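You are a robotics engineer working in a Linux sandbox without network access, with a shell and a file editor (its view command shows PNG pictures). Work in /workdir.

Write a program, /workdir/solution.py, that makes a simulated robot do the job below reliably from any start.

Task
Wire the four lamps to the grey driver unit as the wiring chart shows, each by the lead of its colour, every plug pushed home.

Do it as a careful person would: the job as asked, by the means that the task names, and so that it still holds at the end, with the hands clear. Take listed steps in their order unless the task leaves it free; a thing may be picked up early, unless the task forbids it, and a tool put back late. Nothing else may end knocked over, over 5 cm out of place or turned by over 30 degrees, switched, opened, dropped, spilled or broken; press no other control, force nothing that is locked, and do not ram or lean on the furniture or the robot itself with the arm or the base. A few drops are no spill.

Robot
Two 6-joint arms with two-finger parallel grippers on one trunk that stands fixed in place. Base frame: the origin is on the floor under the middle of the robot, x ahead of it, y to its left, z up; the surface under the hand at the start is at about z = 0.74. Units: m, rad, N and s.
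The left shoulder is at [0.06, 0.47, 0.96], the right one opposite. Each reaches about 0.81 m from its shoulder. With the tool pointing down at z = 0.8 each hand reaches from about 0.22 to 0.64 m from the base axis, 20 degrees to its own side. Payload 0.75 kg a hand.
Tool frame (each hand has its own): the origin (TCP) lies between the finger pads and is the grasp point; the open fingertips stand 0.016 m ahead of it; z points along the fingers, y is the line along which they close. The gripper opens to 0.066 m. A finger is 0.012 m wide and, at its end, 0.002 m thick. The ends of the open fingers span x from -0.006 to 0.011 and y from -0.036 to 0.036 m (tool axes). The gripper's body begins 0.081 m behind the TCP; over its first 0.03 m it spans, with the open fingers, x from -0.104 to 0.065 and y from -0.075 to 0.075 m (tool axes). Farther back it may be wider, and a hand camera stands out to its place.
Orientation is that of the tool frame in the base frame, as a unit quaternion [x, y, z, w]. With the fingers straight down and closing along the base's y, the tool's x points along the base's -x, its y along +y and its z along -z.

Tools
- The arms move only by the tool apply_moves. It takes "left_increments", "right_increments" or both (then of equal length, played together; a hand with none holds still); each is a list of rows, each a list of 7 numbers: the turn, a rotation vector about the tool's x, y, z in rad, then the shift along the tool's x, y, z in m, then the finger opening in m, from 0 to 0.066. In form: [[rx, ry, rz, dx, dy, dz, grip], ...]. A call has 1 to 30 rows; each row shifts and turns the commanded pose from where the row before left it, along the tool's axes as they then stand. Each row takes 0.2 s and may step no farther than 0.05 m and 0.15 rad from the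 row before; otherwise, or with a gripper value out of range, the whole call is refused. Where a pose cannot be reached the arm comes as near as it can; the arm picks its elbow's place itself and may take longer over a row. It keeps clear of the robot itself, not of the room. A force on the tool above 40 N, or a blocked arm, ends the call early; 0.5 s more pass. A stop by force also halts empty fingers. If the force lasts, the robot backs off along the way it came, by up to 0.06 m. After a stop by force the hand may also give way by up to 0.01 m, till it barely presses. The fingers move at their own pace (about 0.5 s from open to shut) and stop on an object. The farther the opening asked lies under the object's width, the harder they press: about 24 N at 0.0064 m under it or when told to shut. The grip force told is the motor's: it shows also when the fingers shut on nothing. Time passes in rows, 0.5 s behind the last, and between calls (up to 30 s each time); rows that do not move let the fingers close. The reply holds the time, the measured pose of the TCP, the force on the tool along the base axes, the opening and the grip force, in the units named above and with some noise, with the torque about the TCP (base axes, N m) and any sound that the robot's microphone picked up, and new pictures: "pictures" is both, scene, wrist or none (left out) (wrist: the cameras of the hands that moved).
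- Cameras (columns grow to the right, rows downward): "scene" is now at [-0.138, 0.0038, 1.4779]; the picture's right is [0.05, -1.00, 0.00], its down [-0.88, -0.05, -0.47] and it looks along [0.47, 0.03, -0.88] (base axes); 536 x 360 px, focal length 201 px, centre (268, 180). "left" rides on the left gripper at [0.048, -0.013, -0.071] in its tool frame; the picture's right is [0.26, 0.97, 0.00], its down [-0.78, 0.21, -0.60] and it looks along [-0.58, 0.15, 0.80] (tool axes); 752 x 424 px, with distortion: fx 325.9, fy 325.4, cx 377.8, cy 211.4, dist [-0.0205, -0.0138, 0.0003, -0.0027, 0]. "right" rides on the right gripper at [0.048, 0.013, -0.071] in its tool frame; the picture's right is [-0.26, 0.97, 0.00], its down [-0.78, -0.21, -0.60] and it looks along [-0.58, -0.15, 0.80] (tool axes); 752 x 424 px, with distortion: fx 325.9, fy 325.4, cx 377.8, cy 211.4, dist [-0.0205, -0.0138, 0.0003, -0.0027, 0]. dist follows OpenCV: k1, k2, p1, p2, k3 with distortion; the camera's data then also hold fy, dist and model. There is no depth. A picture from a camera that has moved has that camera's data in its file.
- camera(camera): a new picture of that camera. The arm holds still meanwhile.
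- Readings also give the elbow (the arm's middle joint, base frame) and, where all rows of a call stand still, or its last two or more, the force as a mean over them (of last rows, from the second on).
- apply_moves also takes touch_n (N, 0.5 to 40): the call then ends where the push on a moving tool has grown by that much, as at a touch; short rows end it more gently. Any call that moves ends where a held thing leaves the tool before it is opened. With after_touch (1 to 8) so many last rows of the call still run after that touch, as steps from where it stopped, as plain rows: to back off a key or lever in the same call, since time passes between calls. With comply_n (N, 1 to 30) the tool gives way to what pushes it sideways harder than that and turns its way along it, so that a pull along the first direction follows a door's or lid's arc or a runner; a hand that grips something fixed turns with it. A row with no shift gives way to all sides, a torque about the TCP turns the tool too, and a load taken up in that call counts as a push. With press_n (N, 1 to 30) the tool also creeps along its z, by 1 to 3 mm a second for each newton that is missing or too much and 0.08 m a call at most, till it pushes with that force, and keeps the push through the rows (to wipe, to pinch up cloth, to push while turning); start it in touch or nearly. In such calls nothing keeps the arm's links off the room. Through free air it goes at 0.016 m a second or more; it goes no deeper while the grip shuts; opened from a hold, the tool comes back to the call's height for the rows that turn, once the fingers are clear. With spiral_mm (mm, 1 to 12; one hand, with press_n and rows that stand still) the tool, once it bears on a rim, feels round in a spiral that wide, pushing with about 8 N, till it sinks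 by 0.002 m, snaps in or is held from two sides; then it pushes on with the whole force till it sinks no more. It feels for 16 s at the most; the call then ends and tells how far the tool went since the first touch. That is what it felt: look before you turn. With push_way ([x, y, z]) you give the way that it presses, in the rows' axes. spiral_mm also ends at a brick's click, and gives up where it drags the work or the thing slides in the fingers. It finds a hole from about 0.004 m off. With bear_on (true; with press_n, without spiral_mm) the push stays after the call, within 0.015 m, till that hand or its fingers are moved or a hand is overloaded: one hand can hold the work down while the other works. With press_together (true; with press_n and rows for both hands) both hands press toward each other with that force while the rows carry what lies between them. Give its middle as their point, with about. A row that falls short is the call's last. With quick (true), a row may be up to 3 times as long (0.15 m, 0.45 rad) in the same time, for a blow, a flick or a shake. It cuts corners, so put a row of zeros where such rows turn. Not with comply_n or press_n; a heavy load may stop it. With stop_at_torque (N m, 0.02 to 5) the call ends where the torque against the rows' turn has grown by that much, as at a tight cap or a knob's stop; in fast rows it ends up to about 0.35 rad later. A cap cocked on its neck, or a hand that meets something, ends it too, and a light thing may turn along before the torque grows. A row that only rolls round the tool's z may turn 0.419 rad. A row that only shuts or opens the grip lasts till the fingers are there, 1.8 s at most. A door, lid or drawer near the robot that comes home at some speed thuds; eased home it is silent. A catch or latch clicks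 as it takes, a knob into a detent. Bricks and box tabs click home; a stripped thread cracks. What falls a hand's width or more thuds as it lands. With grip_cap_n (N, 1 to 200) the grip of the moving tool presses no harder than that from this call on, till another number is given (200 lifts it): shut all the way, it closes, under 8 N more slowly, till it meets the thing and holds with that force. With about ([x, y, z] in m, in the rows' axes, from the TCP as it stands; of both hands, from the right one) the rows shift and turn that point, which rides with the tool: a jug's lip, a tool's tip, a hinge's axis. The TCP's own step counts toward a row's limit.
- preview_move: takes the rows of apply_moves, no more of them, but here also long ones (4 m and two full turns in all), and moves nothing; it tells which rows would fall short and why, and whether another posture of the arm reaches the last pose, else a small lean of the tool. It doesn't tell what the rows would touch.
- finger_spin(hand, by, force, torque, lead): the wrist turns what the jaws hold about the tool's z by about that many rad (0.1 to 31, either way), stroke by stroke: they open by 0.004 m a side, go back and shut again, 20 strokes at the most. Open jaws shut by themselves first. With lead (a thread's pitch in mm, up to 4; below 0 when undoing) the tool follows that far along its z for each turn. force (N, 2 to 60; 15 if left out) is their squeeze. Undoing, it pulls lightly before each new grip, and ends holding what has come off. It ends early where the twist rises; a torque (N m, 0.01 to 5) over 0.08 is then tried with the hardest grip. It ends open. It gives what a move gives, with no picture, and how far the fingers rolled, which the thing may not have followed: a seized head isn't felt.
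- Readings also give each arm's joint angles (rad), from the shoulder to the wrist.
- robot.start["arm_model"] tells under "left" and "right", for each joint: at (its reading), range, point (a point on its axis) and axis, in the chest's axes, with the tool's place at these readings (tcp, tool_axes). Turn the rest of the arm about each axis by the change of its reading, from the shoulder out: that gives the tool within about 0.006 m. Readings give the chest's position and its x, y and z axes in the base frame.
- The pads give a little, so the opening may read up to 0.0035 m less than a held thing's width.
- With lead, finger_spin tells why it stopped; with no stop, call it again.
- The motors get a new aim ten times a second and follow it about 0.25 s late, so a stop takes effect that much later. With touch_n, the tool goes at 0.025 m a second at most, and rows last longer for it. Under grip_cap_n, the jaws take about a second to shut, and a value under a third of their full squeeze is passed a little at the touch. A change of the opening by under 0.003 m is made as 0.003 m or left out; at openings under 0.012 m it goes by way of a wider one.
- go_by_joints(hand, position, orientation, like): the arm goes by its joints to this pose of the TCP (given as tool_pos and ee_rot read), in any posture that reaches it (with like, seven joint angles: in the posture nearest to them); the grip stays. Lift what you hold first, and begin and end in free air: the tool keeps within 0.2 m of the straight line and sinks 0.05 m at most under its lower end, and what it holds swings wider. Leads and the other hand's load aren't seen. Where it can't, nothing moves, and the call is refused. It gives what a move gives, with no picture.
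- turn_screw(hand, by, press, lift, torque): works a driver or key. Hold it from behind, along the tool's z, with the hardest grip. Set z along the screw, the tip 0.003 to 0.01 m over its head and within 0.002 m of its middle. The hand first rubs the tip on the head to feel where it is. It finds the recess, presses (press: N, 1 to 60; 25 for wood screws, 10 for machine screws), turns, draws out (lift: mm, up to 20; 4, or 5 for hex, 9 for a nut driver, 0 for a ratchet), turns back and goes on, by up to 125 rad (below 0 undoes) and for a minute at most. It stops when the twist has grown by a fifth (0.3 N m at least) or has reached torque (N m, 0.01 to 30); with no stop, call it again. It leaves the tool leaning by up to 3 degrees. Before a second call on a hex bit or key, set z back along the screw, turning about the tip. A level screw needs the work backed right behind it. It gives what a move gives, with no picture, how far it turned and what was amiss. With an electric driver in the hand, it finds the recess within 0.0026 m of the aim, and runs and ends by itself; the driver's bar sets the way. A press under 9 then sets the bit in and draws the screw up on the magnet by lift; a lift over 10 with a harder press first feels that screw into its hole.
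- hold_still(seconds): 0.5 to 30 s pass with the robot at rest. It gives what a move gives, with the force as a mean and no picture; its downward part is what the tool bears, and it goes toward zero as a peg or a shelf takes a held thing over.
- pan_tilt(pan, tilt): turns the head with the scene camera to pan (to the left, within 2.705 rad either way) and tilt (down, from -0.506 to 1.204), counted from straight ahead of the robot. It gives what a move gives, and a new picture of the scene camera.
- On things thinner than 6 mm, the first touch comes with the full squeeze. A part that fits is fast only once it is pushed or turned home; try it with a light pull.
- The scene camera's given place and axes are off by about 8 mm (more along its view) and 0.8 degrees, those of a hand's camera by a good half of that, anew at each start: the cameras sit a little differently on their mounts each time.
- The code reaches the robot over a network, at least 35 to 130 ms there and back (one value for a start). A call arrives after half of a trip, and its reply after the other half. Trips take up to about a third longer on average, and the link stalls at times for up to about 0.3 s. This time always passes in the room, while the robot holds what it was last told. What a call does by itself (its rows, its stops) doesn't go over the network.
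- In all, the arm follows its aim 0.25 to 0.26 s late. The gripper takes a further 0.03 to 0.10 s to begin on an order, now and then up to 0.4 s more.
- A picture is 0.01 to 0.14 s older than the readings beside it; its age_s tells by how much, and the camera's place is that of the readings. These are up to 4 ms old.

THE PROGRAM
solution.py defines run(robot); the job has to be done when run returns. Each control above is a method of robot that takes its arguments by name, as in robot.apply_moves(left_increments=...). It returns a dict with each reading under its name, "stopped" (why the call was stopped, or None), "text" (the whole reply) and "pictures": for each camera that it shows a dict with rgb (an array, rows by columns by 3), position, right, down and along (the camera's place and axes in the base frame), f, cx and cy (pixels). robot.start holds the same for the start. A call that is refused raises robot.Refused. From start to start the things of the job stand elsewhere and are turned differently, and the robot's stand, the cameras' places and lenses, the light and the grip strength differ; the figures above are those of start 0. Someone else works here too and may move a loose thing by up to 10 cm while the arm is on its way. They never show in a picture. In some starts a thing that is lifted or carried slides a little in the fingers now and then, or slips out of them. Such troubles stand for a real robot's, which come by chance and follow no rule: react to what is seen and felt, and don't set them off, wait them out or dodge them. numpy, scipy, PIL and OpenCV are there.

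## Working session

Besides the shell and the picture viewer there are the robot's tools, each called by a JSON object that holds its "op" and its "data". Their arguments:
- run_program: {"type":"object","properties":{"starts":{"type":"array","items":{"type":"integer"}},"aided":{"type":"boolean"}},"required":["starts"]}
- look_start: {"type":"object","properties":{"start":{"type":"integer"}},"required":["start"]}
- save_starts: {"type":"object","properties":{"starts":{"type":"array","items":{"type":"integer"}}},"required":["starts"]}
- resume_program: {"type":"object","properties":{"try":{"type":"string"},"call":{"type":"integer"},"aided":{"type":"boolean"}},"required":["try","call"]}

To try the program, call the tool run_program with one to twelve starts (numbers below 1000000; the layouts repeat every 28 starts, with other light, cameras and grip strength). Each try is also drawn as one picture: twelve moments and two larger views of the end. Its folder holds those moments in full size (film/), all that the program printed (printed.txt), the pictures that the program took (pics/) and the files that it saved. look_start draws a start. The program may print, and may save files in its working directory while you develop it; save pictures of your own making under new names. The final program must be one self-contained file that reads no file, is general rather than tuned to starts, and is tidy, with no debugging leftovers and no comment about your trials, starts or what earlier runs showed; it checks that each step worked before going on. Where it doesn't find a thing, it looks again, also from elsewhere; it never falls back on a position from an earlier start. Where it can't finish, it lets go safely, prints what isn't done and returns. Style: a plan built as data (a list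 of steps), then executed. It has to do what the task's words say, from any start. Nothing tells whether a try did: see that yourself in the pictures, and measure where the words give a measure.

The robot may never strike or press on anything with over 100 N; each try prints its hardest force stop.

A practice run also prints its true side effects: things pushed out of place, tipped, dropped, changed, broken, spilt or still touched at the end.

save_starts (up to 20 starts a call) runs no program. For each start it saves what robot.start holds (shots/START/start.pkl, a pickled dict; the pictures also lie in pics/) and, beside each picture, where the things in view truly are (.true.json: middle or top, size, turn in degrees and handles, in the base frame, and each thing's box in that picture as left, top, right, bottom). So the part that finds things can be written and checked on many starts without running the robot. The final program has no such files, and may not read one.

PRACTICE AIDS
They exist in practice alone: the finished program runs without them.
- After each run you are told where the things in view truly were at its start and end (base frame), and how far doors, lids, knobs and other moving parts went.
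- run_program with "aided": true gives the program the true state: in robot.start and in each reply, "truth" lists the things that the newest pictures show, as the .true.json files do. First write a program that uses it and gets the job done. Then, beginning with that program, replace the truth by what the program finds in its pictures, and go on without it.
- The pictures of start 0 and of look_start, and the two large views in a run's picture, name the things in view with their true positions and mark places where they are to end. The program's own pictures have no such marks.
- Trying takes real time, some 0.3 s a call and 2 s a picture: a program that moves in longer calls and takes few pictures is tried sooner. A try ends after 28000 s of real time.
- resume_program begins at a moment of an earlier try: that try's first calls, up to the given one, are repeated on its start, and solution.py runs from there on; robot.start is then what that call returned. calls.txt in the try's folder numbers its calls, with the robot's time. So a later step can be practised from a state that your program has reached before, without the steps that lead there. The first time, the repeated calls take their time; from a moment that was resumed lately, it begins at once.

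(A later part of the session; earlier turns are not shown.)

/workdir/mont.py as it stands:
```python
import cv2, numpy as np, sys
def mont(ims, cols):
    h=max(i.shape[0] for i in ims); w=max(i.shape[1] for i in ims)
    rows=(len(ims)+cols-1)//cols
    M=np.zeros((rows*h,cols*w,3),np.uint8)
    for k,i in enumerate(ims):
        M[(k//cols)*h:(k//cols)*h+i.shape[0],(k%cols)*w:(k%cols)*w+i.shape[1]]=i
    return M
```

```bash
cd /workdir && cat src/b_rig.py && cat src/c_plug.py && cat src/d_chart.py
```

```text
# ------------------------------------------------- the driver and the lamps

# How far each socket lies to the left of the driver's middle.
SOCKETS = {"1": 0.2, "2": 0.13, "A": 0.054, "B": 0.018,
           "C": -0.018, "D": -0.054, "3": -0.13, "4": -0.2}
SOCKET_HEIGHT = 0.0415  # above the table
LABEL_RISE = 0.0225  # from a socket up to the middle of its label
TABLE_ABOUT = 0.74

# Pen strokes of the printed characters, in hundredths of their height.
STROKES = {
    "1": [[(-22, 34), (3, 44), (3, -40)], [(-23, -40), (28, -40)]],
    "2": [[(-25, 31), (-15, 42), (6, 44), (20, 37), (23, 21), (16, 6), (-17, -22), (-27, -41),
           (26, -41)]],
    "3": [[(-25, 31), (-14, 42), (12, 42), (23, 25), (12, 3), (-5, 2), (12, 1), (26, -20),
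           (17, -39), (-10, -42), (-26, -29)]],
    "4": [[(17, -41), (17, 44), (9, 42), (-30, -21), (32, -21)]],
    "A": [[(-35, -41), (-6, 42), (6, 42), (36, -41)], [(-24, -15), (24, -15)]],
    "B": [[(-33, 3), (15, 3), (31, 21), (28, 36), (11, 43), (-34, 43), (-34, -40), (15, -40),
           (35, -31), (36, -13), (16, 3)]],
    "C": [[(34, 29), (18, 41), (-7, 42), (-27, 33), (-36, 12), (-33, -20), (-19, -36), (2, -42),
           (21, -38), (34, -25)]],
    "D": [[(-34, 42), (7, 42), (29, 28), (36, 0), (27, -27), (7, -40), (-34, -41), (-34, 42)]],
}


def glyph(name, height, size, blur):
    """A character's ink, centred on a canvas of (columns, rows); all in pixels."""
    fine = 8
    canvas = np.zeros((size[1] * fine, size[0] * fine), np.uint8)
    middle = (np.array(size) * fine - 1) / 2
    for stroke in STROKES[name]:
        points = middle + np.array(stroke) * [1, -1] * height * fine / 100
        cv2.polylines(canvas, [np.round(points * 16).astype(np.int32)], False, 255,
                      round(0.18 * height * fine), cv2.LINE_AA, 4)
    ink = cv2.resize(canvas.astype(np.float32) / 255, size, interpolation=cv2.INTER_AREA)
    return cv2.GaussianBlur(ink, (0, 0), blur)


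def label_picture(name, step):
    """A socket's label: dark on a lamp, light on the driver."""
    height, shade = (0.0215, -1) if name.isdigit() else (0.019, 1)
    half = round(0.012 / step)
    return shade * glyph(name, height / step, (2 * half + 1,) * 2, max(0.7, 0.6 * MM / step))


def correlate(image, seen, template, least_seen):
    """Normalised correlation over the seen pixels; zero where too little is seen."""
    def total(a, b):
        return cv2.matchTemplate(a.astype(np.float32), b.astype(np.float32), cv2.TM_CCORR)
    image = (image - image.mean()) * seen
    ones = np.ones_like(template)
    count = np.maximum(total(seen, ones), 1)
    mean_image, mean_template = total(image, ones) / count, total(seen, template) / count
    spread_image = total(image ** 2, ones) / count - mean_image ** 2
    spread_template = total(seen, template ** 2) / count - mean_template ** 2
    shared = total(image, template) / count - mean_image * mean_template
    score = shared / np.sqrt(np.maximum(spread_image, 4) * np.maximum(spread_template, 0.01))
    return score * (count >= least_seen * template.size)


def peak(score):
    """Height and sub-pixel (column, row) of the best score; height 0 if it lies on the border."""
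    row, column = np.unravel_index(score.argmax(), score.shape)
    if not (0 < row < score.shape[0] - 1 and 0 < column < score.shape[1] - 1):
        return 0.0, np.zeros(2)
    lines = score[row, column - 1:column + 2], score[row - 1:row + 2, column]
    if min(line.min() for line in lines) <= 0:
        return 0.0, np.zeros(2)
    offset = [(a - c) / (2 * (a - 2 * b + c) - 1e-9) for a, b, c in lines]
    return float(score[row, column]), np.array([column, row]) + offset


def search_plane(view, middle, across, down, template, step, reach, least_seen=0.9):
    """Score and place of the template on a plane, within reach of where it is expected."""
    border = round(reach / step)
    size = np.array(template.shape[::-1]) + 2 * border
    half = (size - 1) / 2 * step
    colours, seen = view.unwarp(plane_grid(middle - half[0] * across - half[1] * down,
                                           across, down, size, step))
    if not seen.any():
        return 0.0, middle
    score, at = peak(correlate(colours.mean(2), seen, template, least_seen))
    return score, middle + (at[0] - border) * step * across + (at[1] - border) * step * down


class Rig:
    """The row of driver and lamps: the middle of its sockets and the way it faces."""

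    def __init__(self, numbers):
        self.numbers = np.array(numbers, float)
        self.middle, self.yaw = self.numbers[:3], self.numbers[3]
        self.axes = turn(EZ * self.yaw)
        self.inward, self.leftward, _ = self.axes.T
        self.table = self.middle[2] - SOCKET_HEIGHT

    def socket(self, name):
        return self.middle + SOCKETS[name] * self.leftward

    def label(self, name):
        return self.socket(name) + LABEL_RISE * EZ

    def mark_labels(self, view, reach):
        """Note in the view at which pixels it shows the labels."""
        view.marks = {}
        for name in SOCKETS:
            if unit(self.label(name) - view.position) @ self.inward > 0.4:
                score, at = search_plane(view, self.label(name), -self.leftward, -EZ,
                                         label_picture(name, 0.5 * MM), 0.5 * MM, reach)
                if score > 0.72:
                    view.marks[name] = view.project(at)


def spot_labels(view):
    """Search a whole picture for the row of labels; note them and return a rough Rig, or None."""
    step, width, height = 1.25 * MM, 800, 120
    templates = {name: label_picture(name, step) for name in SOCKETS}
    half, best = len(templates["A"]) // 2, (0.0,)
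    for depth in np.arange(0.42, 0.61, 0.02):
        grid = plane_grid(np.array([depth, 0.5, TABLE_ABOUT + 0.14]), -EY, -EZ, (width, height), step)
        colours, seen = view.unwarp(grid, margin=12)
        scores = {name: correlate(colours.mean(2), seen, template, 0.85)
                  for name, template in templates.items()}
        votes = {name: cv2.dilate(np.maximum(score - 0.5, 0), np.ones((5, 7)))
                 for name, score in scores.items()}
        for slope in np.linspace(-0.12, 0.12, 9):
            shifts = {name: np.round(np.array([1, slope]) * SOCKETS[name] / step) for name in SOCKETS}
            total = sum(cv2.warpAffine(votes[name], np.c_[np.eye(2), shifts[name]], votes[name].shape[::-1])
                        for name in SOCKETS)
            if total.max() > best[0]:
                best = total.max(), np.array(cv2.minMaxLoc(total)[3]), shifts, scores, grid
    if best[0] < 0.8:
        return None
    _, middle, shifts, scores, grid = best
    for name, score in scores.items():
        column, row = np.maximum(middle - shifts[name] - 4, 0).astype(int)
        window = score[row:row + 9, column:column + 9]
        if window.size and window.max() > 0.65:
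            across, down = cv2.minMaxLoc(window)[3]
            view.marks[name] = view.project(grid[row + down + half, column + across + half])
    if len(view.marks) < 3:
        view.marks = {}
        return None
    x, y, _ = grid[middle[1] + half, middle[0] + half]
    return Rig([x, y, TABLE_ABOUT + SOCKET_HEIGHT, 0.0])


def calibrate(rig, arms, views):
    """Fit the rig's place and the arms' errors to the labels marked in the views."""
    spread = np.r_[np.radians([0.7, 0.5, 0.5, 2.5, 1.5, 1.5, 0.5, 0.5, 0.4]), [0.003] * 3]
    scale = np.r_[0.01, 0.01, 0.002, 0.05, np.tile(spread, len(arms))]
    marked = [view for view in views if view.marks]

    def misfit(scaled):
        numbers = scaled * scale
        trial = Rig(numbers[:4])
        parts = [[(trial.table - TABLE_ABOUT) / scale[2]], scaled[3:]]
        for view in marked:
            view.place(numbers[4:].reshape(-1, 12)[arms.index(view.arm)])
            points = np.array([trial.label(name) for name in view.marks])
            noise = np.hypot(0.3, 0.08 / np.linalg.norm(points - view.position, axis=1))
            errors = (view.project(points) - list(view.marks.values())) / noise[:, None]
            parts.append((errors / (1 + (errors / 3) ** 2) ** 0.25).ravel())
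        return np.concatenate(parts)

    start = np.concatenate([rig.numbers] + [arm.errors for arm in arms])
    numbers = least_squares(misfit, start / scale, max_nfev=30, ftol=1e-4).x * scale
    for arm, errors in zip(arms, numbers[4:].reshape(-1, 12)):
        arm.errors = errors
    for view in views:
        view.place(view.arm.errors)
    return Rig(numbers[:4])


def viewpoint(arm, target, R, distance, below=0.0):
    """Tool pose from which the camera shows the target, so many degrees under its axis."""
    offset, axes = arm.mount
    _, down, along = (R @ axes).T
    ray = along * np.cos(np.radians(below)) - down * np.sin(np.radians(below))
    return target - distance * ray - R @ offset, R


# --------------------------------------------------------- leads and plugs

# The leads' colours, divided by the table's colour.
COLOURS = {"red": (0.98, 0.33, 0.35), "yellow": (1.1, 0.95, 0.25),
           "green": (0.31, 0.72, 0.44), "blue": (0.3, 0.46, 1.11)}
PLUG_HALF = 0.0065  # half the width of a plug's body
PIN_TIP = 0.025  # ahead of the plug's middle
PIN_LENGTH = 0.010


def plug_shape(front=15.0, rear=-12.1, half=6.4, radius=2.6, wide=4.45, narrow=3.0, end=-25.0):
    """Surface points of the rounded body and of the boot; x runs toward the pin."""
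    ball = unit(np.array([p for p in itertools.product((0, 1, 2), repeat=3) if max(p) == 2], float))
    body = [np.array([(front + rear) / 2, 0, 0]) + np.array(signs) * (
        np.array([(front - rear) / 2, half, half]) - radius + radius * ball)
        for signs in itertools.product((1, -1), repeat=3)]
    angles = np.linspace(0, 2 * np.pi, 24, endpoint=False)
    boot = [np.c_[np.full(24, x), r * np.cos(angles), r * np.sin(angles)]
            for x, r in ((rear, wide), (end, narrow))]
    return MM * np.concatenate(body), MM * np.concatenate(boot)


BODY, BOOT = plug_shape()


@dataclass(eq=False)
class Plug:
    colour: str
    middle: np.ndarray
    axes: np.ndarray  # columns: toward the pin, to its left, up
    match: float = 0.0  # how much of its outline the pictures bear out

    @property
    def tip(self):
        return self.middle + PIN_TIP * self.axes[:, 0]

    @property
    def heading(self):
        return np.degrees(np.arctan2(self.axes[1, 0], self.axes[0, 0]))

    def points(self, shape):
        return self.middle + shape @ self.axes.T

    def moved(self, change):
        """The plug shifted and turned along its own axes."""
        return Plug(self.colour, self.points(change[:3]), self.axes @ turn(change[3:]))

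    def in_tool(self, p, R):
        """The plug in the frame of a tool at this pose."""
        return Plug(self.colour, (self.middle - p) @ R, R.T @ self.axes, self.match)

    def in_room(self, p, R):
        """Where a held plug is when the tool has this pose."""
        return Plug(self.colour, p + R @ self.middle, R @ self.axes, self.match)

    def tool_pose(self, goal):
        """The tool pose that puts a held plug in the goal's place."""
        R = goal.axes @ self.axes.T
        return goal.middle - R @ self.middle, R


def tint(colours, name):
    """A linear measure of one lead colour: 1 on the lead, 0 on the table in any light."""
    way = np.array(COLOURS[name]) - np.mean(COLOURS[name])
    return colours @ (way / (way @ way))


def colour_shares(colours):
    """For each lead colour, how surely each pixel has it."""
    chroma = colours - colours.mean(-1, keepdims=True)
    strength = np.linalg.norm(chroma, axis=-1) + 1e-6
    shares = {}
    for name, colour in COLOURS.items():
        alike = chroma @ unit(np.array(colour) - np.mean(colour)) / strength
        vivid = tint(colours, name) * max(colour) / (colours.max(-1) + 0.02)
        low, high = (0.72, 0.88) if name == "yellow" else (0.35, 0.6)  # the table's tape is a paler yellow
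        shares[name] = (np.clip((alike - 0.85) / 0.08, 0, 1) * np.clip((vivid - low) / (high - low), 0, 1)
                        * np.clip(strength / 0.06 - 1, 0, 1)).astype(np.float32)
    return shares


class TableMap:
    """The table from above, put together from views."""

    STEP = 1.25 * MM

    def __init__(self, views, corner, size, blockers=()):
        self.corner = corner
        self.grid = plane_grid(corner, -EY, -EX, np.round(np.array(size) / self.STEP).astype(int), self.STEP)
        total, weights = 0.0, 0.0
        for view in views:
            free = view.free(4, [view.finger(1), view.finger(-1), *blockers])
            inset = cv2.distanceTransform(np.pad(free, 1), cv2.DIST_L2, 3)[1:-1, 1:-1]
            rays = view.position - self.grid
            distance = np.linalg.norm(rays, axis=2)
            weight = (view.sample(np.minimum(inset / 30, 1), self.grid) * rays[..., 2] / distance ** 2) ** 6
            total = total + weight[..., None] * view.sample(view.rgb, self.grid) / view.arm.table_colour
            weights = weights + weight
        self.seen = weights > 1e-9
        self.colours = (total / np.maximum(weights, 1e-12)[..., None]).astype(np.float32)
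        self.shares = {name: share * self.seen for name, share in colour_shares(self.colours).items()}

    def read(self, image, points):
        """An image of the map's size, read under a grid of points."""
        pixels = ((self.corner - points)[..., 1::-1] / self.STEP).astype(np.float32)
        return cv2.remap(image.astype(np.float32), pixels, None, cv2.INTER_LINEAR)

    def plugs(self, colour):
        """Places that look like a plug of this colour, best first."""
        own = self.shares[colour]
        others = np.max([share for name, share in self.shares.items() if name != colour], 0)
        rows, columns = np.nonzero(cv2.blur(own + 0.6 * others, (7, 7)) * (cv2.blur(own, (11, 11)) > 0.2) > 0.6)
        own, others = (np.lib.stride_tricks.sliding_window_view(np.pad(share, 22), (45, 45))[rows, columns]
                       .reshape(-1, 45 * 45) for share in (own, others))
        left, ahead = (values.reshape(-1, 1) for values in np.meshgrid(*[np.arange(22, -23, -1) * self.STEP / MM] * 2))
        headings = np.radians(np.arange(0, 360, 10))
        x = ahead * np.cos(headings) + left * np.sin(headings)
        y = np.abs(left * np.cos(headings) - ahead * np.sin(headings))
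        body, boot, sides, front = (area / area.sum(0) for area in (
            (np.abs(x - 1.5) < 13) & (y < 6), (np.abs(x + 18) < 6) & (y < 3),
            (np.abs(x + 2) < 20) & (np.abs(y - 11.5) < 2.5), (np.abs(x - 22) < 4) & (y < 7)))
        scores = (own + 0.4 * others) @ (0.8 * body + 0.2 * boot) - own @ (0.7 * sides + 0.5 * front)
        found = []
        while len(found) < 6 and scores.size and scores.max() > 0.55:
            k, heading = np.unravel_index(scores.argmax(), scores.shape)
            found.append(Plug(colour, self.grid[rows[k], columns[k]], turn(EZ * headings[heading]), scores.max()))
            scores[np.hypot(rows - rows[k], columns - columns[k]) < 0.022 / self.STEP] = 0
        return found


def outline(plug, view):
    """Points of the plug's shape on its outline in the view, with their pixels and outward normals."""
    shapes = BODY, BOOT
    projected = [view.project(plug.points(shape)).astype(np.float32) for shape in shapes]
    hulls = [cv2.convexHull(pixels, returnPoints=False)[:, 0] for pixels in projected]
    parts = []
    for shape, pixels, hull, other in zip(shapes, projected, hulls, (projected[1][hulls[1]], projected[0][hulls[0]])):
        ring = np.r_[hull, hull[0]]
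        edges = np.diff(pixels[ring], axis=0)
        run = np.r_[0, np.cumsum(np.linalg.norm(edges, axis=1))]
        at = np.arange(0, run[-1], max(2.0, run[-1] / 400))
        points = np.array([np.interp(at, run, values) for values in shape[ring].T]).T
        spots = view.project(plug.points(points))
        normals = unit(edges[np.searchsorted(run, at, "right") - 1][:, ::-1] * [1, -1])
        normals *= np.sign(np.sum(normals * (spots - pixels.mean(0)), 1))[:, None]
        keep = np.array([cv2.pointPolygonTest(other, tuple(spot), True) < -1.5 for spot in spots.tolist()], bool)
        keep &= points[:, 0] > BOOT[:, 0].min() + 1.5 * MM
        parts.append((points[keep], spots[keep], normals[keep]))
    return [np.concatenate(part) for part in zip(*parts)]


def find_edges(image, spots, normals, reach):
    """How far along each normal the colour ends, and how clear that end is (0 to 1)."""
    offsets = np.arange(-reach - 3, reach + 3.1, 0.5)
    pixels = (spots[:, None] + offsets[:, None] * normals[:, None]).astype(np.float32)
    profile = cv2.remap(image, pixels, None, cv2.INTER_LINEAR, borderMode=cv2.BORDER_REPLICATE)
    count = len(offsets) - 12
    inner, outer = (sum(profile[:, k:k + count] for k in ks) / 3 for ks in ((1, 2, 3), (9, 10, 11)))
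    merit = (inner - outer) * (1 - 0.4 * (offsets[6:-6] / reach) ** 2) - 0.3 * np.maximum(outer, 0)
    rows, best = np.arange(len(spots)), merit.argmax(1)
    inner, outer = inner[rows, best], outer[rows, best]
    fall = np.maximum(inner - outer, 1e-3)
    window = profile[rows[:, None], best[:, None] + np.arange(2, 11)]
    covered = np.clip((window - outer[:, None]) / fall[:, None], 0, 1).sum(1)
    return offsets[best + 6] + 0.5 * covered - 2.25, np.clip((fall - 0.08) / 0.2, 0, 1)


def fit_plug(guess, views, spread, held=False, start=None):
    """Fit a plug's outline to the views; spread tells how far it may lie from the guess."""
    images = [cv2.GaussianBlur(tint(view.rgb / view.arm.table_colour, guess.colour).astype(np.float32),
                               (0, 0), 0.7) for view in views]
    # A held plug lies in front of the finger that is farther from the camera.
    masks = [np.pad(view.free(2, [view.finger(-view.arm.side)] if held else None)[4:-4, 4:-4], 4)
             for view in views]
    change, match = np.zeros(6) if start is None else start.copy(), 0.0
    for reach in (9, 7, 5, 4, 3, 2.5, 2.5):
        plug, slopes, gaps, clear, count = guess.moved(change), [], [], [], 0
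        for view, image, mask in zip(views, images, masks):
            points, spots, normals = outline(plug, view)
            shown = view.sample(mask, plug.points(points)[None])[0] > 0.99 if len(points) else []
            if np.sum(shown) < 8:
                continue
            points, spots, normals, count = points[shown], spots[shown], normals[shown], count + shown.sum()
            size = np.clip(0.1 / np.linalg.norm(plug.middle - view.position), 0.5, 1)
            gap, weight = find_edges(image, spots, normals, max(2.5, round(reach * size)))
            gaps.append(gap)
            clear.append(weight)
            slopes.append(np.array([np.sum((view.project(guess.moved(change + nudge).points(points)) - spots)
                                           * normals, 1) / 0.01 for nudge in 0.01 * np.diag(spread)]).T)
        if count < 20:
            return Plug(guess.colour, plug.middle, plug.axes)
        slopes, gaps, clear = (np.concatenate(part) for part in (slopes, gaps, clear))
        step = np.zeros(6)
        for _ in range(4):
            weights = clear / (1 + ((gaps - slopes @ step) / (0.3 * reach)) ** 2) ** 2
            weighted = slopes.T * weights
            step = np.linalg.solve(weighted @ slopes + np.eye(6), weighted @ gaps - change / spread)
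        change = change + step * spread
        match = float(np.mean((clear > 0.3) * np.exp(-((gaps - slopes @ step) / 1.5) ** 2)))
    plug = guess.moved(change)
    plug.match = match
    return plug


def table_colour(views, rig):
    """The bare table's colour in the views of one camera."""
    grid = plane_grid(rig.middle + [-0.04, 0.25, -SOCKET_HEIGHT], -EY, -EX, (100, 48), 0.005)
    return np.median(np.concatenate([colours[seen] for colours, seen in
                                     (view.unwarp(grid) for view in views)]), 0)


# -------------------------------------------------------- the wiring chart

CHART_UP = unit(np.array([0.58, 0.0, 1.0]))
CHART_FOOT = np.array([0.1565, 0.0, 0.0185])  # from the middle of the sockets
CHART_ROWS = (0.215, 0.156, 0.098, 0.039)  # how far up the board each coloured bar lies


def read_chart(rig, views):
    """The lead colour that the chart gives each socket, or None if it is not all legible."""
    def character(names, place, height):
        scores = dict.fromkeys(names, 0.0)
        for name, view in itertools.product(names, views):
            if unit(place - view.position) @ view.axes[:, 2] > 0.6:
                ink = -glyph(name, height / MM, (round(1.05 * height / MM), round(1.4 * height / MM)), 0.9)
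                score, _ = search_plane(view, place, -rig.leftward, -CHART_UP, ink, MM, 0.007)
                scores[name] = max(scores[name], score)
        best = max(scores, key=scores.get)
        return best if scores[best] > 0.8 else None

    def bar(place):
        grid = plane_grid(place + 0.07 * rig.leftward + 0.008 * CHART_UP, -rig.leftward, -CHART_UP, (70, 8), 2 * MM)
        amounts = dict.fromkeys(COLOURS, 0.0)
        for view in views:
            colours, seen = view.unwarp(grid)
            for name, share in colour_shares(colours / view.arm.table_colour).items():
                amounts[name] += (share * seen).sum()
        best = max(amounts, key=amounts.get)
        return best if amounts[best] > max(30, 0.7 * sum(amounts.values())) else None

    wiring = {}
    for rise in CHART_ROWS:
        middle = rig.middle + CHART_FOOT + rise * CHART_UP
        line = middle + 0.008 * CHART_UP
        colour = bar(middle)
        wiring[character("ABCD", line + 0.094 * rig.leftward, 0.0125)] = colour
        wiring[character("1234", line - 0.179 * rig.leftward, 0.017)] = colour
    return wiring if set(wiring) == set(SOCKETS) and set(wiring.values()) == set(COLOURS) else None
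```

```bash
cd /workdir && cat dev.py && cat maps.py && cat t16.py && cat pushes.py && ls runs runs/017_start0 | head -60
```

```text
import pickle,numpy as np,cv2,glob,sys,types
from mont import mont
np.set_printoptions(precision=3,suppress=True,linewidth=170)
src=''.join(open(f).read() for f in sorted(glob.glob('src/[a-y]_*.py')))
open('prog.py','w').write(src)
from prog import *
import prog
prog.dbg=print; prog.keep=prog.show_map=lambda *a:None
def fake(s):
    return types.SimpleNamespace(start=pickle.load(open(f'shots/{s%28}/start.pkl','rb')))
def oldviews(run,arms):
    out=[]
    for e in pickle.load(open(f'runs/{run}_start0/log.pkl','rb')):
        r=e[4]
        for h in arms:
            if h in (r['pictures'] or {}) and h==e[1]:
                arms[h].take(r); out.append(View(arms[h],r['pictures'][h]))
    return out
E0={'left':np.r_[np.radians([0.37,0.23,0.09,-2.,0.24,-1.48,0.29,0.11,0.04]),-4.71e-3,.75e-3,2.94e-3],'right':np.r_[np.radians([-0.05,-0.05,0.28,1.36,-1.1,1.66,0.47,-0.43,0.03]),1.77e-3,1.07e-3,-3.83e-3]}
def bgr(a): return np.ascontiguousarray(np.clip(a,0,255).astype(np.uint8)[...,::-1])
def flip(a): return np.ascontiguousarray(a[::-1,::-1])
def load(d):
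    """start, calls of a recorded run; pictures are read lazily"""
    d=glob.glob(f'runs/{d}')[0]; start,rec=pickle.load(open(d+'/rec.pkl','rb')); return d,start,rec
def reply(d,rec,i):
    r=dict(rec[i][2]); out={}
    for c,p in r['pictures'].items():
        fs=sorted((f for f in glob.glob(f'{d}/pics/*_{c}.png') if not f.split('/')[-1].startswith('000')),key=lambda f:int(f.split('/')[-1].split('_')[0]))
        k=sum(c in x[2]['pictures'] for x in rec[:i]); out[c]=dict(p,rgb=cv2.imread(fs[k])[...,::-1].copy())
    r['pictures']=out; return r
def runviews(name):
    d,start,rec=load(name); rb=types.SimpleNamespace(start=start); A={h:Arm(rb,h) for h in SIDES}; V={}
    for i,c in enumerate(rec):
        for h in c[2]['pictures']:
            if h in A:
                r=reply(d,rec,i); A[h].take(r); V[i+1]=View(A[h],r['pictures'][h]); V[i+1].truth=r.get('truth',[]); V[i+1].n=i+1
    return A,V
def calibrated(name):
    import os
    A,V=runviews(name); arms=list(A.values()); d=glob.glob(f'runs/{name}')[0]
    if os.path.exists(d+'/cal.pkl'):
        n,E,M=pickle.load(open(d+'/cal.pkl','rb')); rig=Rig(n)
        for h in A: A[h].errors=E[h]
        for k,v in V.items(): v.marks=M[k]; v.place(v.arm.errors)
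        return A,V,rig
    txt=open(d+'/out.txt').read().split('\n'); ks=[int(l[1:l.index(']')]) for l in txt if ' cal ' in l or 'first' in l]; rig=None; used=[]
    for k in ks:
        v=V[k]; v.place(v.arm.errors)
        if not any(u.arm is v.arm for u in used): r=spot_labels(v); rig=rig or r
        else: rig.mark_labels(v,0.025 if not v.arm.errors.any() else 0.012)
        used.append(v); rig=calibrate(rig,arms,used)
    for v in used: rig.mark_labels(v,0.003)
    rig=calibrate(rig,arms,list(V.values()))
    pickle.dump((rig.numbers,{h:A[h].errors for h in A},{k:v.marks for k,v in V.items()}),open(d+'/cal.pkl','wb'))
    return A,V,rig
RUNS=['013*','015_start15','015_start21','015_start24']
def tagged(name,tag):
    return [(int(l[1:l.index(']')]),l) for l in open(glob.glob('runs/'+name)[0]+'/out.txt').read().split('\n') if tag in l]
def crop(plug,v,size=(280,224),half=0.035,gain=1.15,draw=True):
    u=v.project(plug.middle); s=326*half/np.linalg.norm(plug.middle-v.position); k=s/(size[0]/2); o=u+[s,s*size[1]/size[0]]
    im=cv2.warpAffine(bgr(v.rgb*gain),np.array([[-k,0,o[0]],[0,-k,o[1]]]),size,flags=cv2.INTER_CUBIC|cv2.WARP_INVERSE_MAP)
    if draw:
        for p in outline(plug,v)[1]: cv2.circle(im,tuple(np.round((o-p)/k).astype(int)),0,(255,255,255),-1)
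        cv2.drawMarker(im,tuple(np.round((o-v.project(plug.tip))/k).astype(int)),(255,0,255),0,7)
    return im
def trace(name,lo,hi):
    d,start,rec=load(name); rb=types.SimpleNamespace(start=start); A={h:Arm(rb,h) for h in SIDES}
    for i,(n,kw,r) in enumerate(rec[:hi]):
        for h,a in A.items():
            rows=kw.get(h+'_increments')
            if not rows: continue
            p,R=a.command
            for row in rows: p=p+R@np.array(row[3:6]); R=R@turn(row[:3])
            a.command=p,R; a.take(r)
            if i+1>=lo: print(i+1,h[0],len(rows),r['clock'],'cmd',(p*1e3).round(1),'lag',(a.lag*1e3).round(1),'rot',np.degrees(turn_vector(R@a.read[1].T)).round(1),'dq',np.degrees(a.chain.solve(p,R,a.q)-a.q).round(1),'F',a.force,a.opening,r['stopped'] or '',[l for l in r['text'].split('\n') if l.startswith('heard') or 'reach' in l] or '')
            if r['stopped'] or 'out of reach' in r['text']: a.command=a.read
def session(name):
    """arms with their final calibration, rig, a view getter, kept things"""
    d,start,rec=load(name); rb=types.SimpleNamespace(start=start); A={h:Arm(rb,h) for h in SIDES}
    kept=pickle.load(open(d+'/kept.pkl','rb')); n,E=[k for k in kept if k[1]=='cal'][-1][2]
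    for h in A: A[h].errors,A[h].table_colour=E[h]
    def view(k):
        r=reply(d,rec,k-1); h=list(r['pictures'])[0]; A[h].take(r); return View(A[h],r['pictures'][h])
    return A,Rig(n),view,[(k,t,Plug(*x) if t!='cal' and isinstance(x,tuple) and len(x)==4 else x) for k,t,x in kept]
import sys,glob,cv2
from mont import mont
ims=[]
for a in sys.argv[1:]:
    name,_,sel=a.partition(':'); fs=sorted(glob.glob(f'runs/{name}/map*.png'))
    if sel: fs=[fs[int(k)] for k in sel.split(',')]
    ims+=[cv2.imread(f)[:,60:-60] for f in fs]
cv2.imwrite('v/a.png',mont(ims,2 if len(ims)<7 else 3))
from dev import *
def moves(name):
    out=[]
    for l in open(glob.glob('runs/'+name)[0]+'/out.txt'):
        if not l.startswith('['): continue
        k=int(l[1:l.index(']')])
        if ' MOVE ' in l: out.append(dict(k=k,socket=l.split('->')[1].split()[0],line=l,enters=[],ok=False))
        elif ' ENTER ' in l: out[-1]['enters'].append((k,float(l.split()[2]),float(l.split()[3])))
        elif ' PUSHED ' in l: out[-1]['ok']=True
    return out
def zoom(v,centre,half=(0.03,0.024),size=(375,300),gain=1.3):
    u=v.project(centre); s=326*half[0]/np.linalg.norm(centre-v.position); k=s/(size[0]/2); o=u+[s,s*size[1]/size[0]]
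    im=cv2.warpAffine(bgr(v.rgb*gain),np.array([[-k,0,o[0]],[0,-k,o[1]]]),size,flags=cv2.INTER_CUBIC|cv2.WARP_INVERSE_MAP)
    return im,lambda p:tuple(np.round((o-p)/k).astype(int).tolist())
if __name__=='__main__':
    ims=[]
    for name,ks in (('017_start0',(0,3,5,7)),('017_start21',(0,1,2,4))):
        A,rig,view,kept=session(name); M=moves(name)
        for m in [M[k] for k in ks]:
            k=m['enters'][0][0]; v=view(k); plug=[x for kk,t,x in kept if kk==k and t=='held'][0]; h=rig.socket(m['socket'])
            im,P=zoom(v,h-0.012*EZ)
            for p in outline(plug,v)[1]: cv2.circle(im,P(p),0,(255,255,255),-1)
            for a in np.linspace(0,6.28,12): cv2.circle(im,P(v.project(h+0.00325*(np.cos(a)*rig.leftward+np.sin(a)*EZ))),0,(0,255,0),-1)
            cv2.drawMarker(im,P(v.project(plug.tip)),(255,0,255),0,7); cv2.putText(im,f"{k} {m['socket']} {m['ok']} {len(m['enters'])}",(3,15),0,0.5,(0,255,255),1); ims.append(im)
    cv2.imwrite('v/a.png',mont(ims,4))
import re,sys,glob,numpy as np
np.set_printoptions(precision=1,suppress=True)
def nums(s): return np.array([float(x) for x in re.findall(r'-?\d+\.?\d*(?:e-?\d+)?',s)])
for d in sorted(sum((glob.glob('runs/'+a) for a in sys.argv[1:]),[])):
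    last=None
    for l in open(d+'/out.txt'):
        if not l.startswith('['): continue
        w=l.split()
        if w[1]=='MOVE': s=l.split('->')[1].split()[0]; arm='l' if ' left ' in l else 'r'
        if w[1]=='near': F=nums(l[l.index('near'):])[7:10]; F0=F if w[2]!='-0.002' else (F0+F)/2; done=False
        if w[1]=='press' and not done:
            if 'snap' in l: print(d[5:],w[0],s,arm,'depth',last[0],'lag',last[3:6],'F',F0-last[6:9],'F0',F0,'read',np.linalg.norm(last[6:9]).round()); done=True
            last=nums(l[l.index('press'):])
runs:
002_start1
004_start0
005_start0
006_start0
007_start0
008_start0
009_start0
010_start0
011_start0
013_start9
015_start15
015_start21
015_start24
016_start0
017_start0
017_start21

runs/017_start0:
calls.txt
film
film.png
kept.pkl
map0065.png
map0230.png
map0392.png
map0540.png
map0683.png
map0851.png
map0903.png
map1069.png
map1237.png
map1406.png
map1578.png
map1746.png
map1814.png
map1871.png
map2035.png
map2202.png
map2371.png
map2384.png
map2553.png
map2566.png
map2579.png
map2747.png
map2767.png
map2845.png
map2973.png
out.txt
pics
printed.txt
rec.pkl
solution.py
```

```bash
cd /workdir && grep -n "MOVE\|PUSHED\|SEAT\|FAILED" runs/017_start0/out.txt | cut -c1-220 | head -60
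```

```text
8:[65] MOVE blue [ 0.3272 -0.0692  0.7439] -90 left tilt 30 roll 0 twist 0 along 0.0 open 0.027 -> C [0.4876 0.0207 0.7803] [0. 0. 0.] cost 0.216 0.216
134:[218] FAILED the pin does not find its hole
139:[230] MOVE blue [0.4731 0.0217 0.7461] -12 left tilt 30 roll 0 twist 0 along 0.0 open 0.027 -> C [0.4876 0.0207 0.7803] [0. 0. 0.] cost 0.234 0.234
262:[380] FAILED the pin does not find its hole
267:[392] MOVE green [0.3709 0.1585 0.745 ] 88 left tilt 30 roll 0 twist 0 along -0.005 open 0.027 -> D [ 0.4879 -0.0153  0.7803] [0. 0. 0.] cost 0.517 0.517
379:[528] FAILED the left hand cannot reach [ 0.454 -0.015  0.795]
384:[540] MOVE red [0.3044 0.1118 0.7459] 83 left tilt 30 roll 0 twist 0 along 0.0 open 0.027 -> 2 [0.4864 0.1687 0.7803] [0. 0. 0.] cost 0.146 0.146
492:[668] PUSHED heard: snap [11.1  0.8 -1.1] [1.2 1.3 0.3] [ 2.8 -4.4  4.2]
493:[672] SEAT 2 0.975 [ 0.0102 -0.8292 -0.2632]
498:[683] MOVE green [ 0.4751 -0.0025  0.7448] 8 right tilt 30 roll 0 twist 0 along 0.0 open 0.027 -> D [ 0.4879 -0.0153  0.7803] [0. 0. 0.] cost 0.34 0.34
626:[838] FAILED the pin does not find its hole
631:[851] MOVE blue [0.3204 0.2132 0.7473] 100 left tilt 30 roll 0 twist 0 along 0.0 open 0.027 -> 1 [0.4859 0.2387 0.7803] [0. 0. 0.] cost 0.749 0.749
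663:[888] PUSHED heard: snap [11.1 -0.2 -0.3] [ 3.6  3.  -0.8] [-5.9  0.8  8.8]
664:[892] SEAT 1 0.994 [-0.1456 -0.7333 -0.2692]
669:[903] MOVE blue [ 0.4293 -0.085   0.7449] -70 left tilt 30 roll 0 twist 0 along 0.0 open 0.027 -> C [0.4876 0.0207 0.7803] [0. 0. 0.] cost 0.648 0.648
796:[1057] FAILED the pin does not find its hole
801:[1069] MOVE red [ 0.2603 -0.1055  0.7454] -108 left tilt 30 roll 0 twist 0 along -0.005 open 0.027 -> A [0.487  0.0927 0.7803] [0. 0. 0.] cost 0.566 0.566
930:[1225] FAILED the pin does not find its hole
935:[1237] MOVE red [0.4784 0.0906 0.745 ] 16 left tilt 30 roll 0 twist 0 along 0.0 open 0.027 -> A [0.487  0.0927 0.7803] [0. 0. 0.] cost 0.325 0.325
1065:[1394] FAILED the pin does not find its hole
1070:[1406] MOVE yellow [ 0.3918 -0.0782  0.745 ] -101 left tilt 30 roll 0 twist 0 along 0.0 open 0.027 -> B [0.4873 0.0567 0.7803] [0. 0. 0.] cost 0.234 0.834
1203:[1566] FAILED the pin does not find its hole
1208:[1578] MOVE green [ 0.3603 -0.2596  0.745 ] -62 right tilt 30 roll 0 twist 0 along 0.0 open 0.027 -> 4 [ 0.4891 -0.1613  0.7803] [0. 0. 0.] cost 0.997 0.997
1336:[1733] FAILED the pin does not find its hole
1341:[1746] MOVE green [ 0.4666 -0.1837  0.745 ] -20 right tilt 30 roll 0 twist 0 along 0.0 open 0.027 -> 4 [ 0.4891 -0.1613  0.7803] [0. 0. 0.] cost 1.045 1.045
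1385:[1798] PUSHED heard: snap [ 9.8  0.1 -0.4] [ 4.5 -2.1  2.1] [-3.8  0.4  7.6]
1386:[1802] SEAT 4 0.986 [ 0.4048  0.1323 -0.2081]
1391:[1814] MOVE red [0.468  0.0939 0.7449] 14 left tilt 30 roll 0 twist 0 along -0.009 open 0.027 -> A [0.487  0.0927 0.7803] [0. 0. 0.] cost 1.716 1.716
1428:[1856] PUSHED heard: snap [10.8 -0.5 -0.8] [1.7 2.4 2.2] [ 2.1 -5.4  3.1]
1429:[1860] SEAT A 0.987 [-0.8968 -0.7834  0.3264]
1434:[1871] MOVE yellow [0.4639 0.297  0.7451] 79 left tilt 20 roll -24 twist 0 along 0.0 open 0.027 -> B [0.4873 0.0567 0.7803] [0. 0. 0.] cost 3.216 3.216
1559:[2023] FAILED the pin does not find its hole
1564:[2035] MOVE yellow [0.4613 0.069  0.745 ] -7 left tilt 30 roll 0 twist 0 along -0.009 open 0.021 -> B [0.4873 0.0567 0.7803] [0. 0. 0.] cost 2.096 2.696
1692:[2190] FAILED the pin does not find its hole
1697:[2202] MOVE yellow [0.4689 0.0599 0.745 ] -18 left tilt 30 roll 0 twist 0 along 0.0 open 0.021 -> B [0.4873 0.0567 0.7803] [0. 0. 0.] cost 2.212 2.812
1827:[2359] FAILED the pin does not find its hole
1832:[2371] MOVE yellow [0.4446 0.0399 0.7452] 33 left tilt 30 roll 0 twist -15 along -0.005 open 0.027 -> B [0.4873 0.0567 0.7803] [0. 0. 0.] cost 3.361 3.361
1834:[2373] FAILED the plug is not where it was seen
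1839:[2384] MOVE yellow [0.4695 0.0587 0.7449] -18 left tilt 30 roll 0 twist 0 along 0.0 open 0.021 -> B [0.4873 0.0567 0.7803] [0. 0. 0.] cost 3.766 4.366
1969:[2541] FAILED the pin does not find its hole
1974:[2553] MOVE yellow [0.4435 0.039  0.7451] 32 left tilt 30 roll 0 twist 0 along -0.005 open 0.021 -> B [0.4873 0.0567 0.7803] [0. 0. 0.] cost 4.593 4.593
1976:[2555] FAILED the plug is not where it was seen
1981:[2566] MOVE yellow [0.4434 0.0388 0.7451] 33 left tilt 30 roll 0 twist 0 along -0.005 open 0.021 -> B [0.4873 0.0567 0.7803] [0. 0. 0.] cost 6.098 6.098
1983:[2568] FAILED the plug is not where it was seen
1988:[2579] MOVE yellow [0.4658 0.0586 0.7449] -22 left tilt 30 roll 0 twist 0 along 0.0 open 0.021 -> B [0.4873 0.0567 0.7803] [0. 0. 0.] cost 5.992 6.592
2117:[2735] FAILED the pin does not find its hole
2122:[2747] MOVE blue [0.4757 0.0294 0.7453] -8 left tilt 30 roll 0 twist 0 along -0.009 open 0.027 -> C [0.4876 0.0207 0.7803] [0. 0. 0.] cost 6.921 6.921
2130:[2756] FAILED the fingers do not get down beside the plug
2135:[2767] MOVE green [0.4687 0.0183 0.7458] 4 left tilt 30 roll 0 twist 0 along -0.009 open 0.021 -> D [ 0.4879 -0.0153  0.7803] [0. 0. 0.] cost 6.676 6.676
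2189:[2833] FAILED the left hand cannot reach [ 0.45  -0.015  0.8  ]
2194:[2845] MOVE blue [0.4681 0.0053 0.7465] -26 left tilt 30 roll 0 twist -15 along -0.009 open 0.027 -> C [0.4876 0.0207 0.7803] [0. 0. 0.] cost 2.833 2.833
2289:[2961] FAILED the left hand cannot reach [0.448 0.021 0.794]
2294:[2973] MOVE blue [0.477  0.0203 0.7563] -13 left tilt 30 roll 0 twist 15 along 0.0 open 0.027 -> C [0.4876 0.0207 0.7803] [0. 0. 0.] cost 3.003 3.003
2411:[3113] FAILED the left hand was stopped: stopped in row 1 (left hand): the force on the tool passed its limit at 40 N (the readings are from after the stop); the commanded pose is now the measured one
```

```bash
cd /workdir && sed -n 1,110p runs/017_start21/out.txt | cut -c1-170
```

```text
[27] CAL left 13 45 [ 0.4911 -0.0264  0.7796 -0.0181] [-0.1 -0.2  0.3  4.   0.1  0.7 -0.1 -0.4 -0.1] [-0.0011  0.001   0.0031]
[54] CAL right 13 44 [ 0.5024 -0.0155  0.7805  0.0033] [-0.6  0.3 -0.5  1.7  1.2 -1.7 -0.  -0.7 -0.1] [-0.0002 -0.0016  0.0017]
[55] WIRING {'A': 'red', '2': 'red', 'B': 'yellow', '3': 'yellow', 'C': 'blue', '1': 'blue', 'D': 'green', '4': 'green'}
[65] FITS red 2 [([0.431, -0.127, 0.745], -81, 0.98), ([0.373, 0.252, 0.747], 98, 0.92), ([0.526, -0.351, 0.746], 80, 0.44), ([0.525, -0.377, 0.746], -81, 0.49)]
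[65] FITS yellow 2 [([0.403, 0.124, 0.745], 78, 0.94), ([0.333, -0.253, 0.747], -100, 0.96)]
[65] FITS green 2 [([0.411, 0.254, 0.744], 77, 0.93), ([0.334, -0.121, 0.746], -101, 0.94)]
[65] FITS blue 2 [([0.221, -0.123, 0.749], -103, 0.93), ([0.297, 0.252, 0.747], 79, 0.92), ([0.288, 0.229, 0.745], -122, 0.38), ([0.22, -0.101, 0.746], 98, 0.34)]
[65] MOVE green [ 0.3342 -0.1212  0.7462] -101 right tilt 30 roll 0 twist 0 along 0.0 open 0.027 -> 4 [ 0.4881 -0.2156  0.7805] [0. 0. 0.] cost 0.211 0.211
[67] HOVER 0.929 [ 0.155  -0.3007 -0.5763] -1.496
[69]   down 0.021 [ -0.    0.5 -21.3] [-0.1  0.9  6.5] [ 4.4  6.8 -4.7]
[70]   down 0.015 [ -0.7  -0.8 -20.5] [-0.7  0.1  1. ] [ 0.6 -0.1 -0.5]
[71]   down 0.01 [ -2.4  -3.  -18.7] [-3.  -2.8 -5.3] [1.2 2.3 2.2]
[72]   down 0.005 [ -1.1  -1.  -10.8] [-4.  -3.8 -5.4] [0.6 0.8 3.4]
[73]   down 0.002 [-0.4  0.2 -6.9] [-4.4 -3.6 -5.5] [1.6 0.7 3.2]
[74]   down 0.0 [ 0.6  1.4 -1.9] [-3.9 -2.2 -4.5] [-1.1 -1.6  2.3]
[75] GRIP 0.012
[77] HELD 0.93 0.012 [ 4.4 -0.8 14.8] [-0.1 -1.7 -0.7]
[81] HELD 0.864 0.012 [ 4.6 -0.8 15. ] [ 0.4 -2.8 -0.5]
[81] ENTER 0 0 [15.1  1.1  0. ] [ 0.6747 -0.9576 -0.002 ]
[82]   near -0.011 [-11.5   1.3   0.3] [ 2.4 -1.3 -2.8] [-5.3 -5.1  2.4]
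[83]   near -0.008 [-8.3 -0.7  0.1] [ 2.6 -0.7 -2.9] [-6.1 -4.2  1.9]
[84]   near -0.006 [-5.4  0.1  0.3] [ 2.  -0.8 -3.2] [-6.9 -4.6  2.3]
[85]   near -0.004 [-4.7 -0.7 -0.7] [ 2.7 -0.2 -2.5] [-6.  -4.2  2.6]
[86]   near -0.002 [-2.3 -0.2 -0.1] [ 2.5  0.  -2.5] [-6.5 -3.5  2. ]
[87]   press [-0.9  1.4 -0.2] [ 0.6 -1.4  0.2] [-6.8 -5.1  1.7] 0.012 
[88]   press [-0.1103  0.0064 -0.0517] [ 1.7 -1.4  0.2] [-8.3 -4.9  4.9] 0.012 
[89]   press [-0.1263 -0.1337  0.0462] [ 3.7 -1.3  0.9] [-11.   -6.1   5.4] 0.012 
[90]   press [ 2.  -0.1  0.3] [ 3.4 -1.3  1.3] [-11.2  -6.9   4.5] 0.012 
[91]   press [ 2.8 -0.3  0.2] [ 4.5 -1.1  1.9] [-13.5  -7.6   5.8] 0.012 
[92]   press [ 3.  -0.2  0.2] [ 6.2 -1.   2.4] [-16.9  -7.7   7.3] 0.012 
[93]   press [ 4.1 -0.1  0.4] [ 7.  -0.8  2.7] [-16.2  -7.6   5. ] 0.012 
[94]   press [ 4.4 -0.2  0.4] [ 8.6 -0.7  3.1] [-17.4  -8.2   5.8] 0.012 
[95]   press [ 5.2 -0.2  0.2] [ 9.7 -0.5  3.6] [-19.6 -11.    8. ] 0.012 
[96]   press [ 9.1 -0.   0.3] [ 7.7 -0.7  4.1] [-15.6  -7.5   6.7] 0.012 heard: snap
[97] PUSHED heard: snap [10.  -0.1 -0.1] [ 2.  -0.1 -1.8] [-4.7 -1.   8.2]
[101] SEAT 4 0.964 [-0.2562  0.3882 -0.3416]
[113] FITS red 2 [([0.365, 0.199, 0.748], 92, 0.97), ([0.443, -0.172, 0.745], -84, 0.99), ([0.525, -0.377, 0.746], -80, 0.48), ([0.526, -0.35, 0.746], 80, 0.43)]
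[113] FITS yellow 2 [([0.402, 0.124, 0.745], 79, 0.97), ([0.334, -0.252, 0.747], -100, 0.98)]
[113] FITS green 1 [([0.387, 0.117, 0.745], 79, 0.94)]
[113] FITS blue 2 [([0.22, -0.123, 0.749], -102, 0.95), ([0.297, 0.252, 0.747], 78, 0.97), ([0.296, 0.235, 0.745], -86, 0.4)]
[113] MOVE red [0.3651 0.1987 0.7476] 92 left tilt 30 roll 0 twist 0 along 0.0 open 0.027 -> 2 [0.487  0.1144 0.7805] [0. 0. 0.] cost 0.428 0.428
[115] HOVER 0.951 [-0.1473  0.5845 -0.8447] 1.885
[117]   down 0.021 [  0.5   1.1 -21.7] [1.1 2.1 5.5] [ 6.5 -8.9 -5.3]
[118]   down 0.015 [ -0.8   2.8 -20.3] [0.4 4.8 0.3] [ 3.  -4.8 -0.4]
[119]   down 0.01 [ -0.9   2.1 -16.9] [-0.4  7.  -4.3] [ 0.7 -2.3  2.6]
[120]   down 0.005 [-0.5  0.3 -9.6] [-0.9  7.4 -4.9] [ 0.1 -2.5  2.8]
[121]   down 0.002 [ 0.1 -1.1 -5.7] [-0.8  6.3 -5. ] [ 0.8 -1.8  2.6]
[122]   down 0.0 [ 0.9 -2.3 -0.1] [ 0.   4.  -3.3] [-2.1  1.3  2.4]
[123] GRIP 0.012
[125] HELD 0.89 0.012 [ 3.7  0.4 12.8] [-0.3906 -0.9968  0.0043]
[129] HELD 0.868 0.012 [ 3.9  0.4 12.8] [-0.3 -1.7  0.2]
[129] ENTER 0 0 [14.7 -0.5  0. ] [ 0.0127 -0.4563  0.2121]
[130]   near -0.011 [-12.3   0.2  -1.1] [3.8 2.3 0.8] [-6.7  7.7  2.7]
[131]   near -0.008 [-7.6 -1.1  0.4] [3.4 3.3 0.5] [-6.1  6.9  2.7]
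[132]   near -0.006 [-5.1  1.2  0.8] [ 2.5  2.1 -0.3] [-7.   5.   2.4]
[133]   near -0.004 [-4.5  0.3 -0.4] [3.  1.8 0.1] [-7.4  7.5  2.3]
[134]   near -0.002 [-3.2 -0.9  0.2] [ 3.7  2.5 -0.1] [-7.7  6.8  2.2]
[135]   press [-0.4819 -0.5715 -0.4062] [-0.703   0.6012  0.4142] [-7.1  8.   2.3] 0.012 
[136]   press [ 1.1 -0.  -0. ] [-0.3048  0.5777  0.4204] [-6.8  6.   3. ] 0.012 
[137]   press [ 1.4 -0.2 -0.1] [1.3 0.7 0.5] [-10.6   9.8   5. ] 0.012 
[138]   press [ 2.1  0.2 -0. ] [2.6 0.8 1.1] [-10.3   8.7   3.6] 0.012 
[139]   press [ 2.8 -0.1  0.1] [3.9 1.3 1.6] [-11.6  10.    3.5] 0.012 
[140]   press [ 3.2 -0.1  0.1] [5.4 1.7 2.1] [-10.9   8.6   4.8] 0.012 
[141]   press [3.6 0.1 0. ] [6.9 2.  2.7] [-13.3  10.3   3.6] 0.012 
[142]   press [ 3.9  0.  -0. ] [8.6 2.2 3.3] [-15.9  11.4   5.3] 0.012 
[143] STUCK
[148] HELD 0.835 0.012 [ 3.8  0.4 13.1] [-0.4 -2.2 -0.2]
[148] ENTER 0 0 [19.5 -1.3  2.2] [ 0.7132  0.3649 -0.347 ]
[149]   near -0.011 [-13.8  -3.8   5. ] [5.8 1.  7.9] [-4.   4.2 -1.6]
[150]   near -0.008 [-5.7 -0.3  7.4] [3.6 1.3 0.7] [-7.2  6.4  1.9]
[151]   near -0.006 [-5.5 -0.8  0.9] [ 3.2  2.  -0.2] [-6.1  7.5  3.2]
[152]   near -0.004 [-4.4 -0.9  0.4] [ 3.7  2.9 -0.5] [-3.9  4.9  3.1]
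[153]   near -0.002 [-2.5  0.9 -0.5] [3.7 2.1 0. ] [-7.2  7.3  1.5]
[154]   press [-0.6195 -0.2303 -0.1151] [0.103  0.1917 0.1138] [-7.3  7.3  2.1] 0.012 
[155]   press [ 1.1 -0.3 -0.3] [0.3022 0.4266 0.3289] [-8.7  7.8  1.9] 0.012 
[156]   press [ 1.6 -0.2 -0.1] [1.8 0.6 0.4] [-9.2 10.3  3.8] 0.012 
[157]   press [ 2.4 -0.   0.2] [2.9 0.9 0.8] [-10.4   9.    5.1] 0.012 
[158]   press [ 2.9 -0.2  0.3] [4.4 1.4 1.2] [-12.7  10.8   5.2] 0.012 
[159]   press [ 3.1 -0.2  0.2] [6.2 1.8 1.6] [-12.9  10.6   5. ] 0.012 
[160]   press [ 3.9 -0.2 -0. ] [7.3 2.4 2.2] [-14.6  12.2   3.5] 0.012 
[161]   press [ 4.  -0.2 -0. ] [9.2 2.9 2.8] [-15.   12.5   4.9] 0.012 
[162] STUCK
[167] HELD 0.834 0.012 [ 3.8  0.4 13.1] [-0.3 -2.4 -0.5]
[167] ENTER 0 1.5 [20.5 -0.8  5. ] [ 0.8769  0.9635 -0.2256]
[168]   near -0.011 [-12.   -1.9   3.1] [ 5.4  0.4 10.3] [-3.2  3.5 -2.7]
[169]   near -0.008 [-6.8 -0.9  6. ] [4.4 1.3 4.4] [-5.9  5.3  0.4]
[170]   near -0.006 [-5.  -2.5  5. ] [ 3.6  3.6 -0.4] [-4.1  4.6  2.5]
[171]   near -0.004 [-1.6 -1.5  2. ] [ 1.3  5.2 -2.3] [-1.1  0.   2.6]
[172]   near -0.002 [-1.  -1.6  1.7] [ 0.   6.8 -3.9] [ 2.  -2.   3.4]
[173]   press [ 0.8412  0.5398 -0.1784] [ 0.0947 -0.4724  0.1797] [ 0.4 -1.7  3.4] 0.012 
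[174]   press [ 0.4  1.4 -2.2] [ 2.5 -1.9  2.3] [-5.1  4.6  1.9] 0.012 
[175]   press [ 1.7  1.4 -1.7] [ 3.1 -2.9  4.5] [-7.7  8.1  1.9] 0.012 
[176]   press [ 1.3 -0.1 -1. ] [ 5.3 -2.6  6. ] [-8.4  7.9  1.1] 0.012 
[177]   press [ 1.4 -0.1 -0.9] [ 7.2 -2.2  7.4] [-9.8  8.4 -0.3] 0.012 
[178]   press [ 1.4 -0.1 -0.9] [ 9.1 -1.9  8.9] [-8.5  7.6  0.1] 0.012 
[179] STUCK
[184] HELD 0.832 0.012 [ 3.8  0.4 13.2] [-0.1 -2.3 -0.7]
[184] ENTER 0 -1.5 [19.5  0.6  0.9] [ 0.9  1.3 -0.3]
[185]   near -0.011 [-11.2  -2.1   5. ] [ 4.8 -0.3  7.8] [-3.4  3.5 -2.1]
[186]   near -0.008 [-6.9 -0.8  6.4] [3.9 0.5 1.6] [-5.2  5.7  2. ]
[187]   near -0.006 [-5.9 -1.8  2.5] [ 4.   2.2 -0.8] [-5.4  5.8  2.7]
[188]   near -0.004 [-4.2 -0.3 -0.2] [ 4.2  2.6 -0.5] [-4.7  5.4  3.7]
[189]   near -0.002 [-2.8  0.5 -0.8] [4.5 2.1 0.2] [-8.   7.4  3.2]
[190]   press [ 0.6288 -0.0399  0.6662] [-1.4  0.1 -0.6] [-7.7  7.4  1.4] 0.012 
[191]   press [ 1.2 -0.6  0.5] [ 0.   0.6 -1.1] [-9.8  8.2  5.3] 0.012 
[192]   press [ 1.2 -0.6  0.5] [ 2.   1.2 -1.7] [-13.7  10.7   6.4] 0.012 
[193]   press [ 1.5 -0.6  0.3] [ 3.6  2.2 -1.4] [-16.   14.6   8.6] 0.012 
[194]   press [ 1.7 -0.7  0.3] [ 5.4  3.2 -1.1] [-16.8  12.4   8.1] 0.012 
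[195]   press [ 1.9 -0.9  0.1] [ 7.1  4.3 -0.7] [-18.   14.5   9.8] 0.012 
[196]   press [ 2.  -0.8  0.1] [ 9.   5.4 -0.1] [-17.3  11.8   9. ] 0.012 
```

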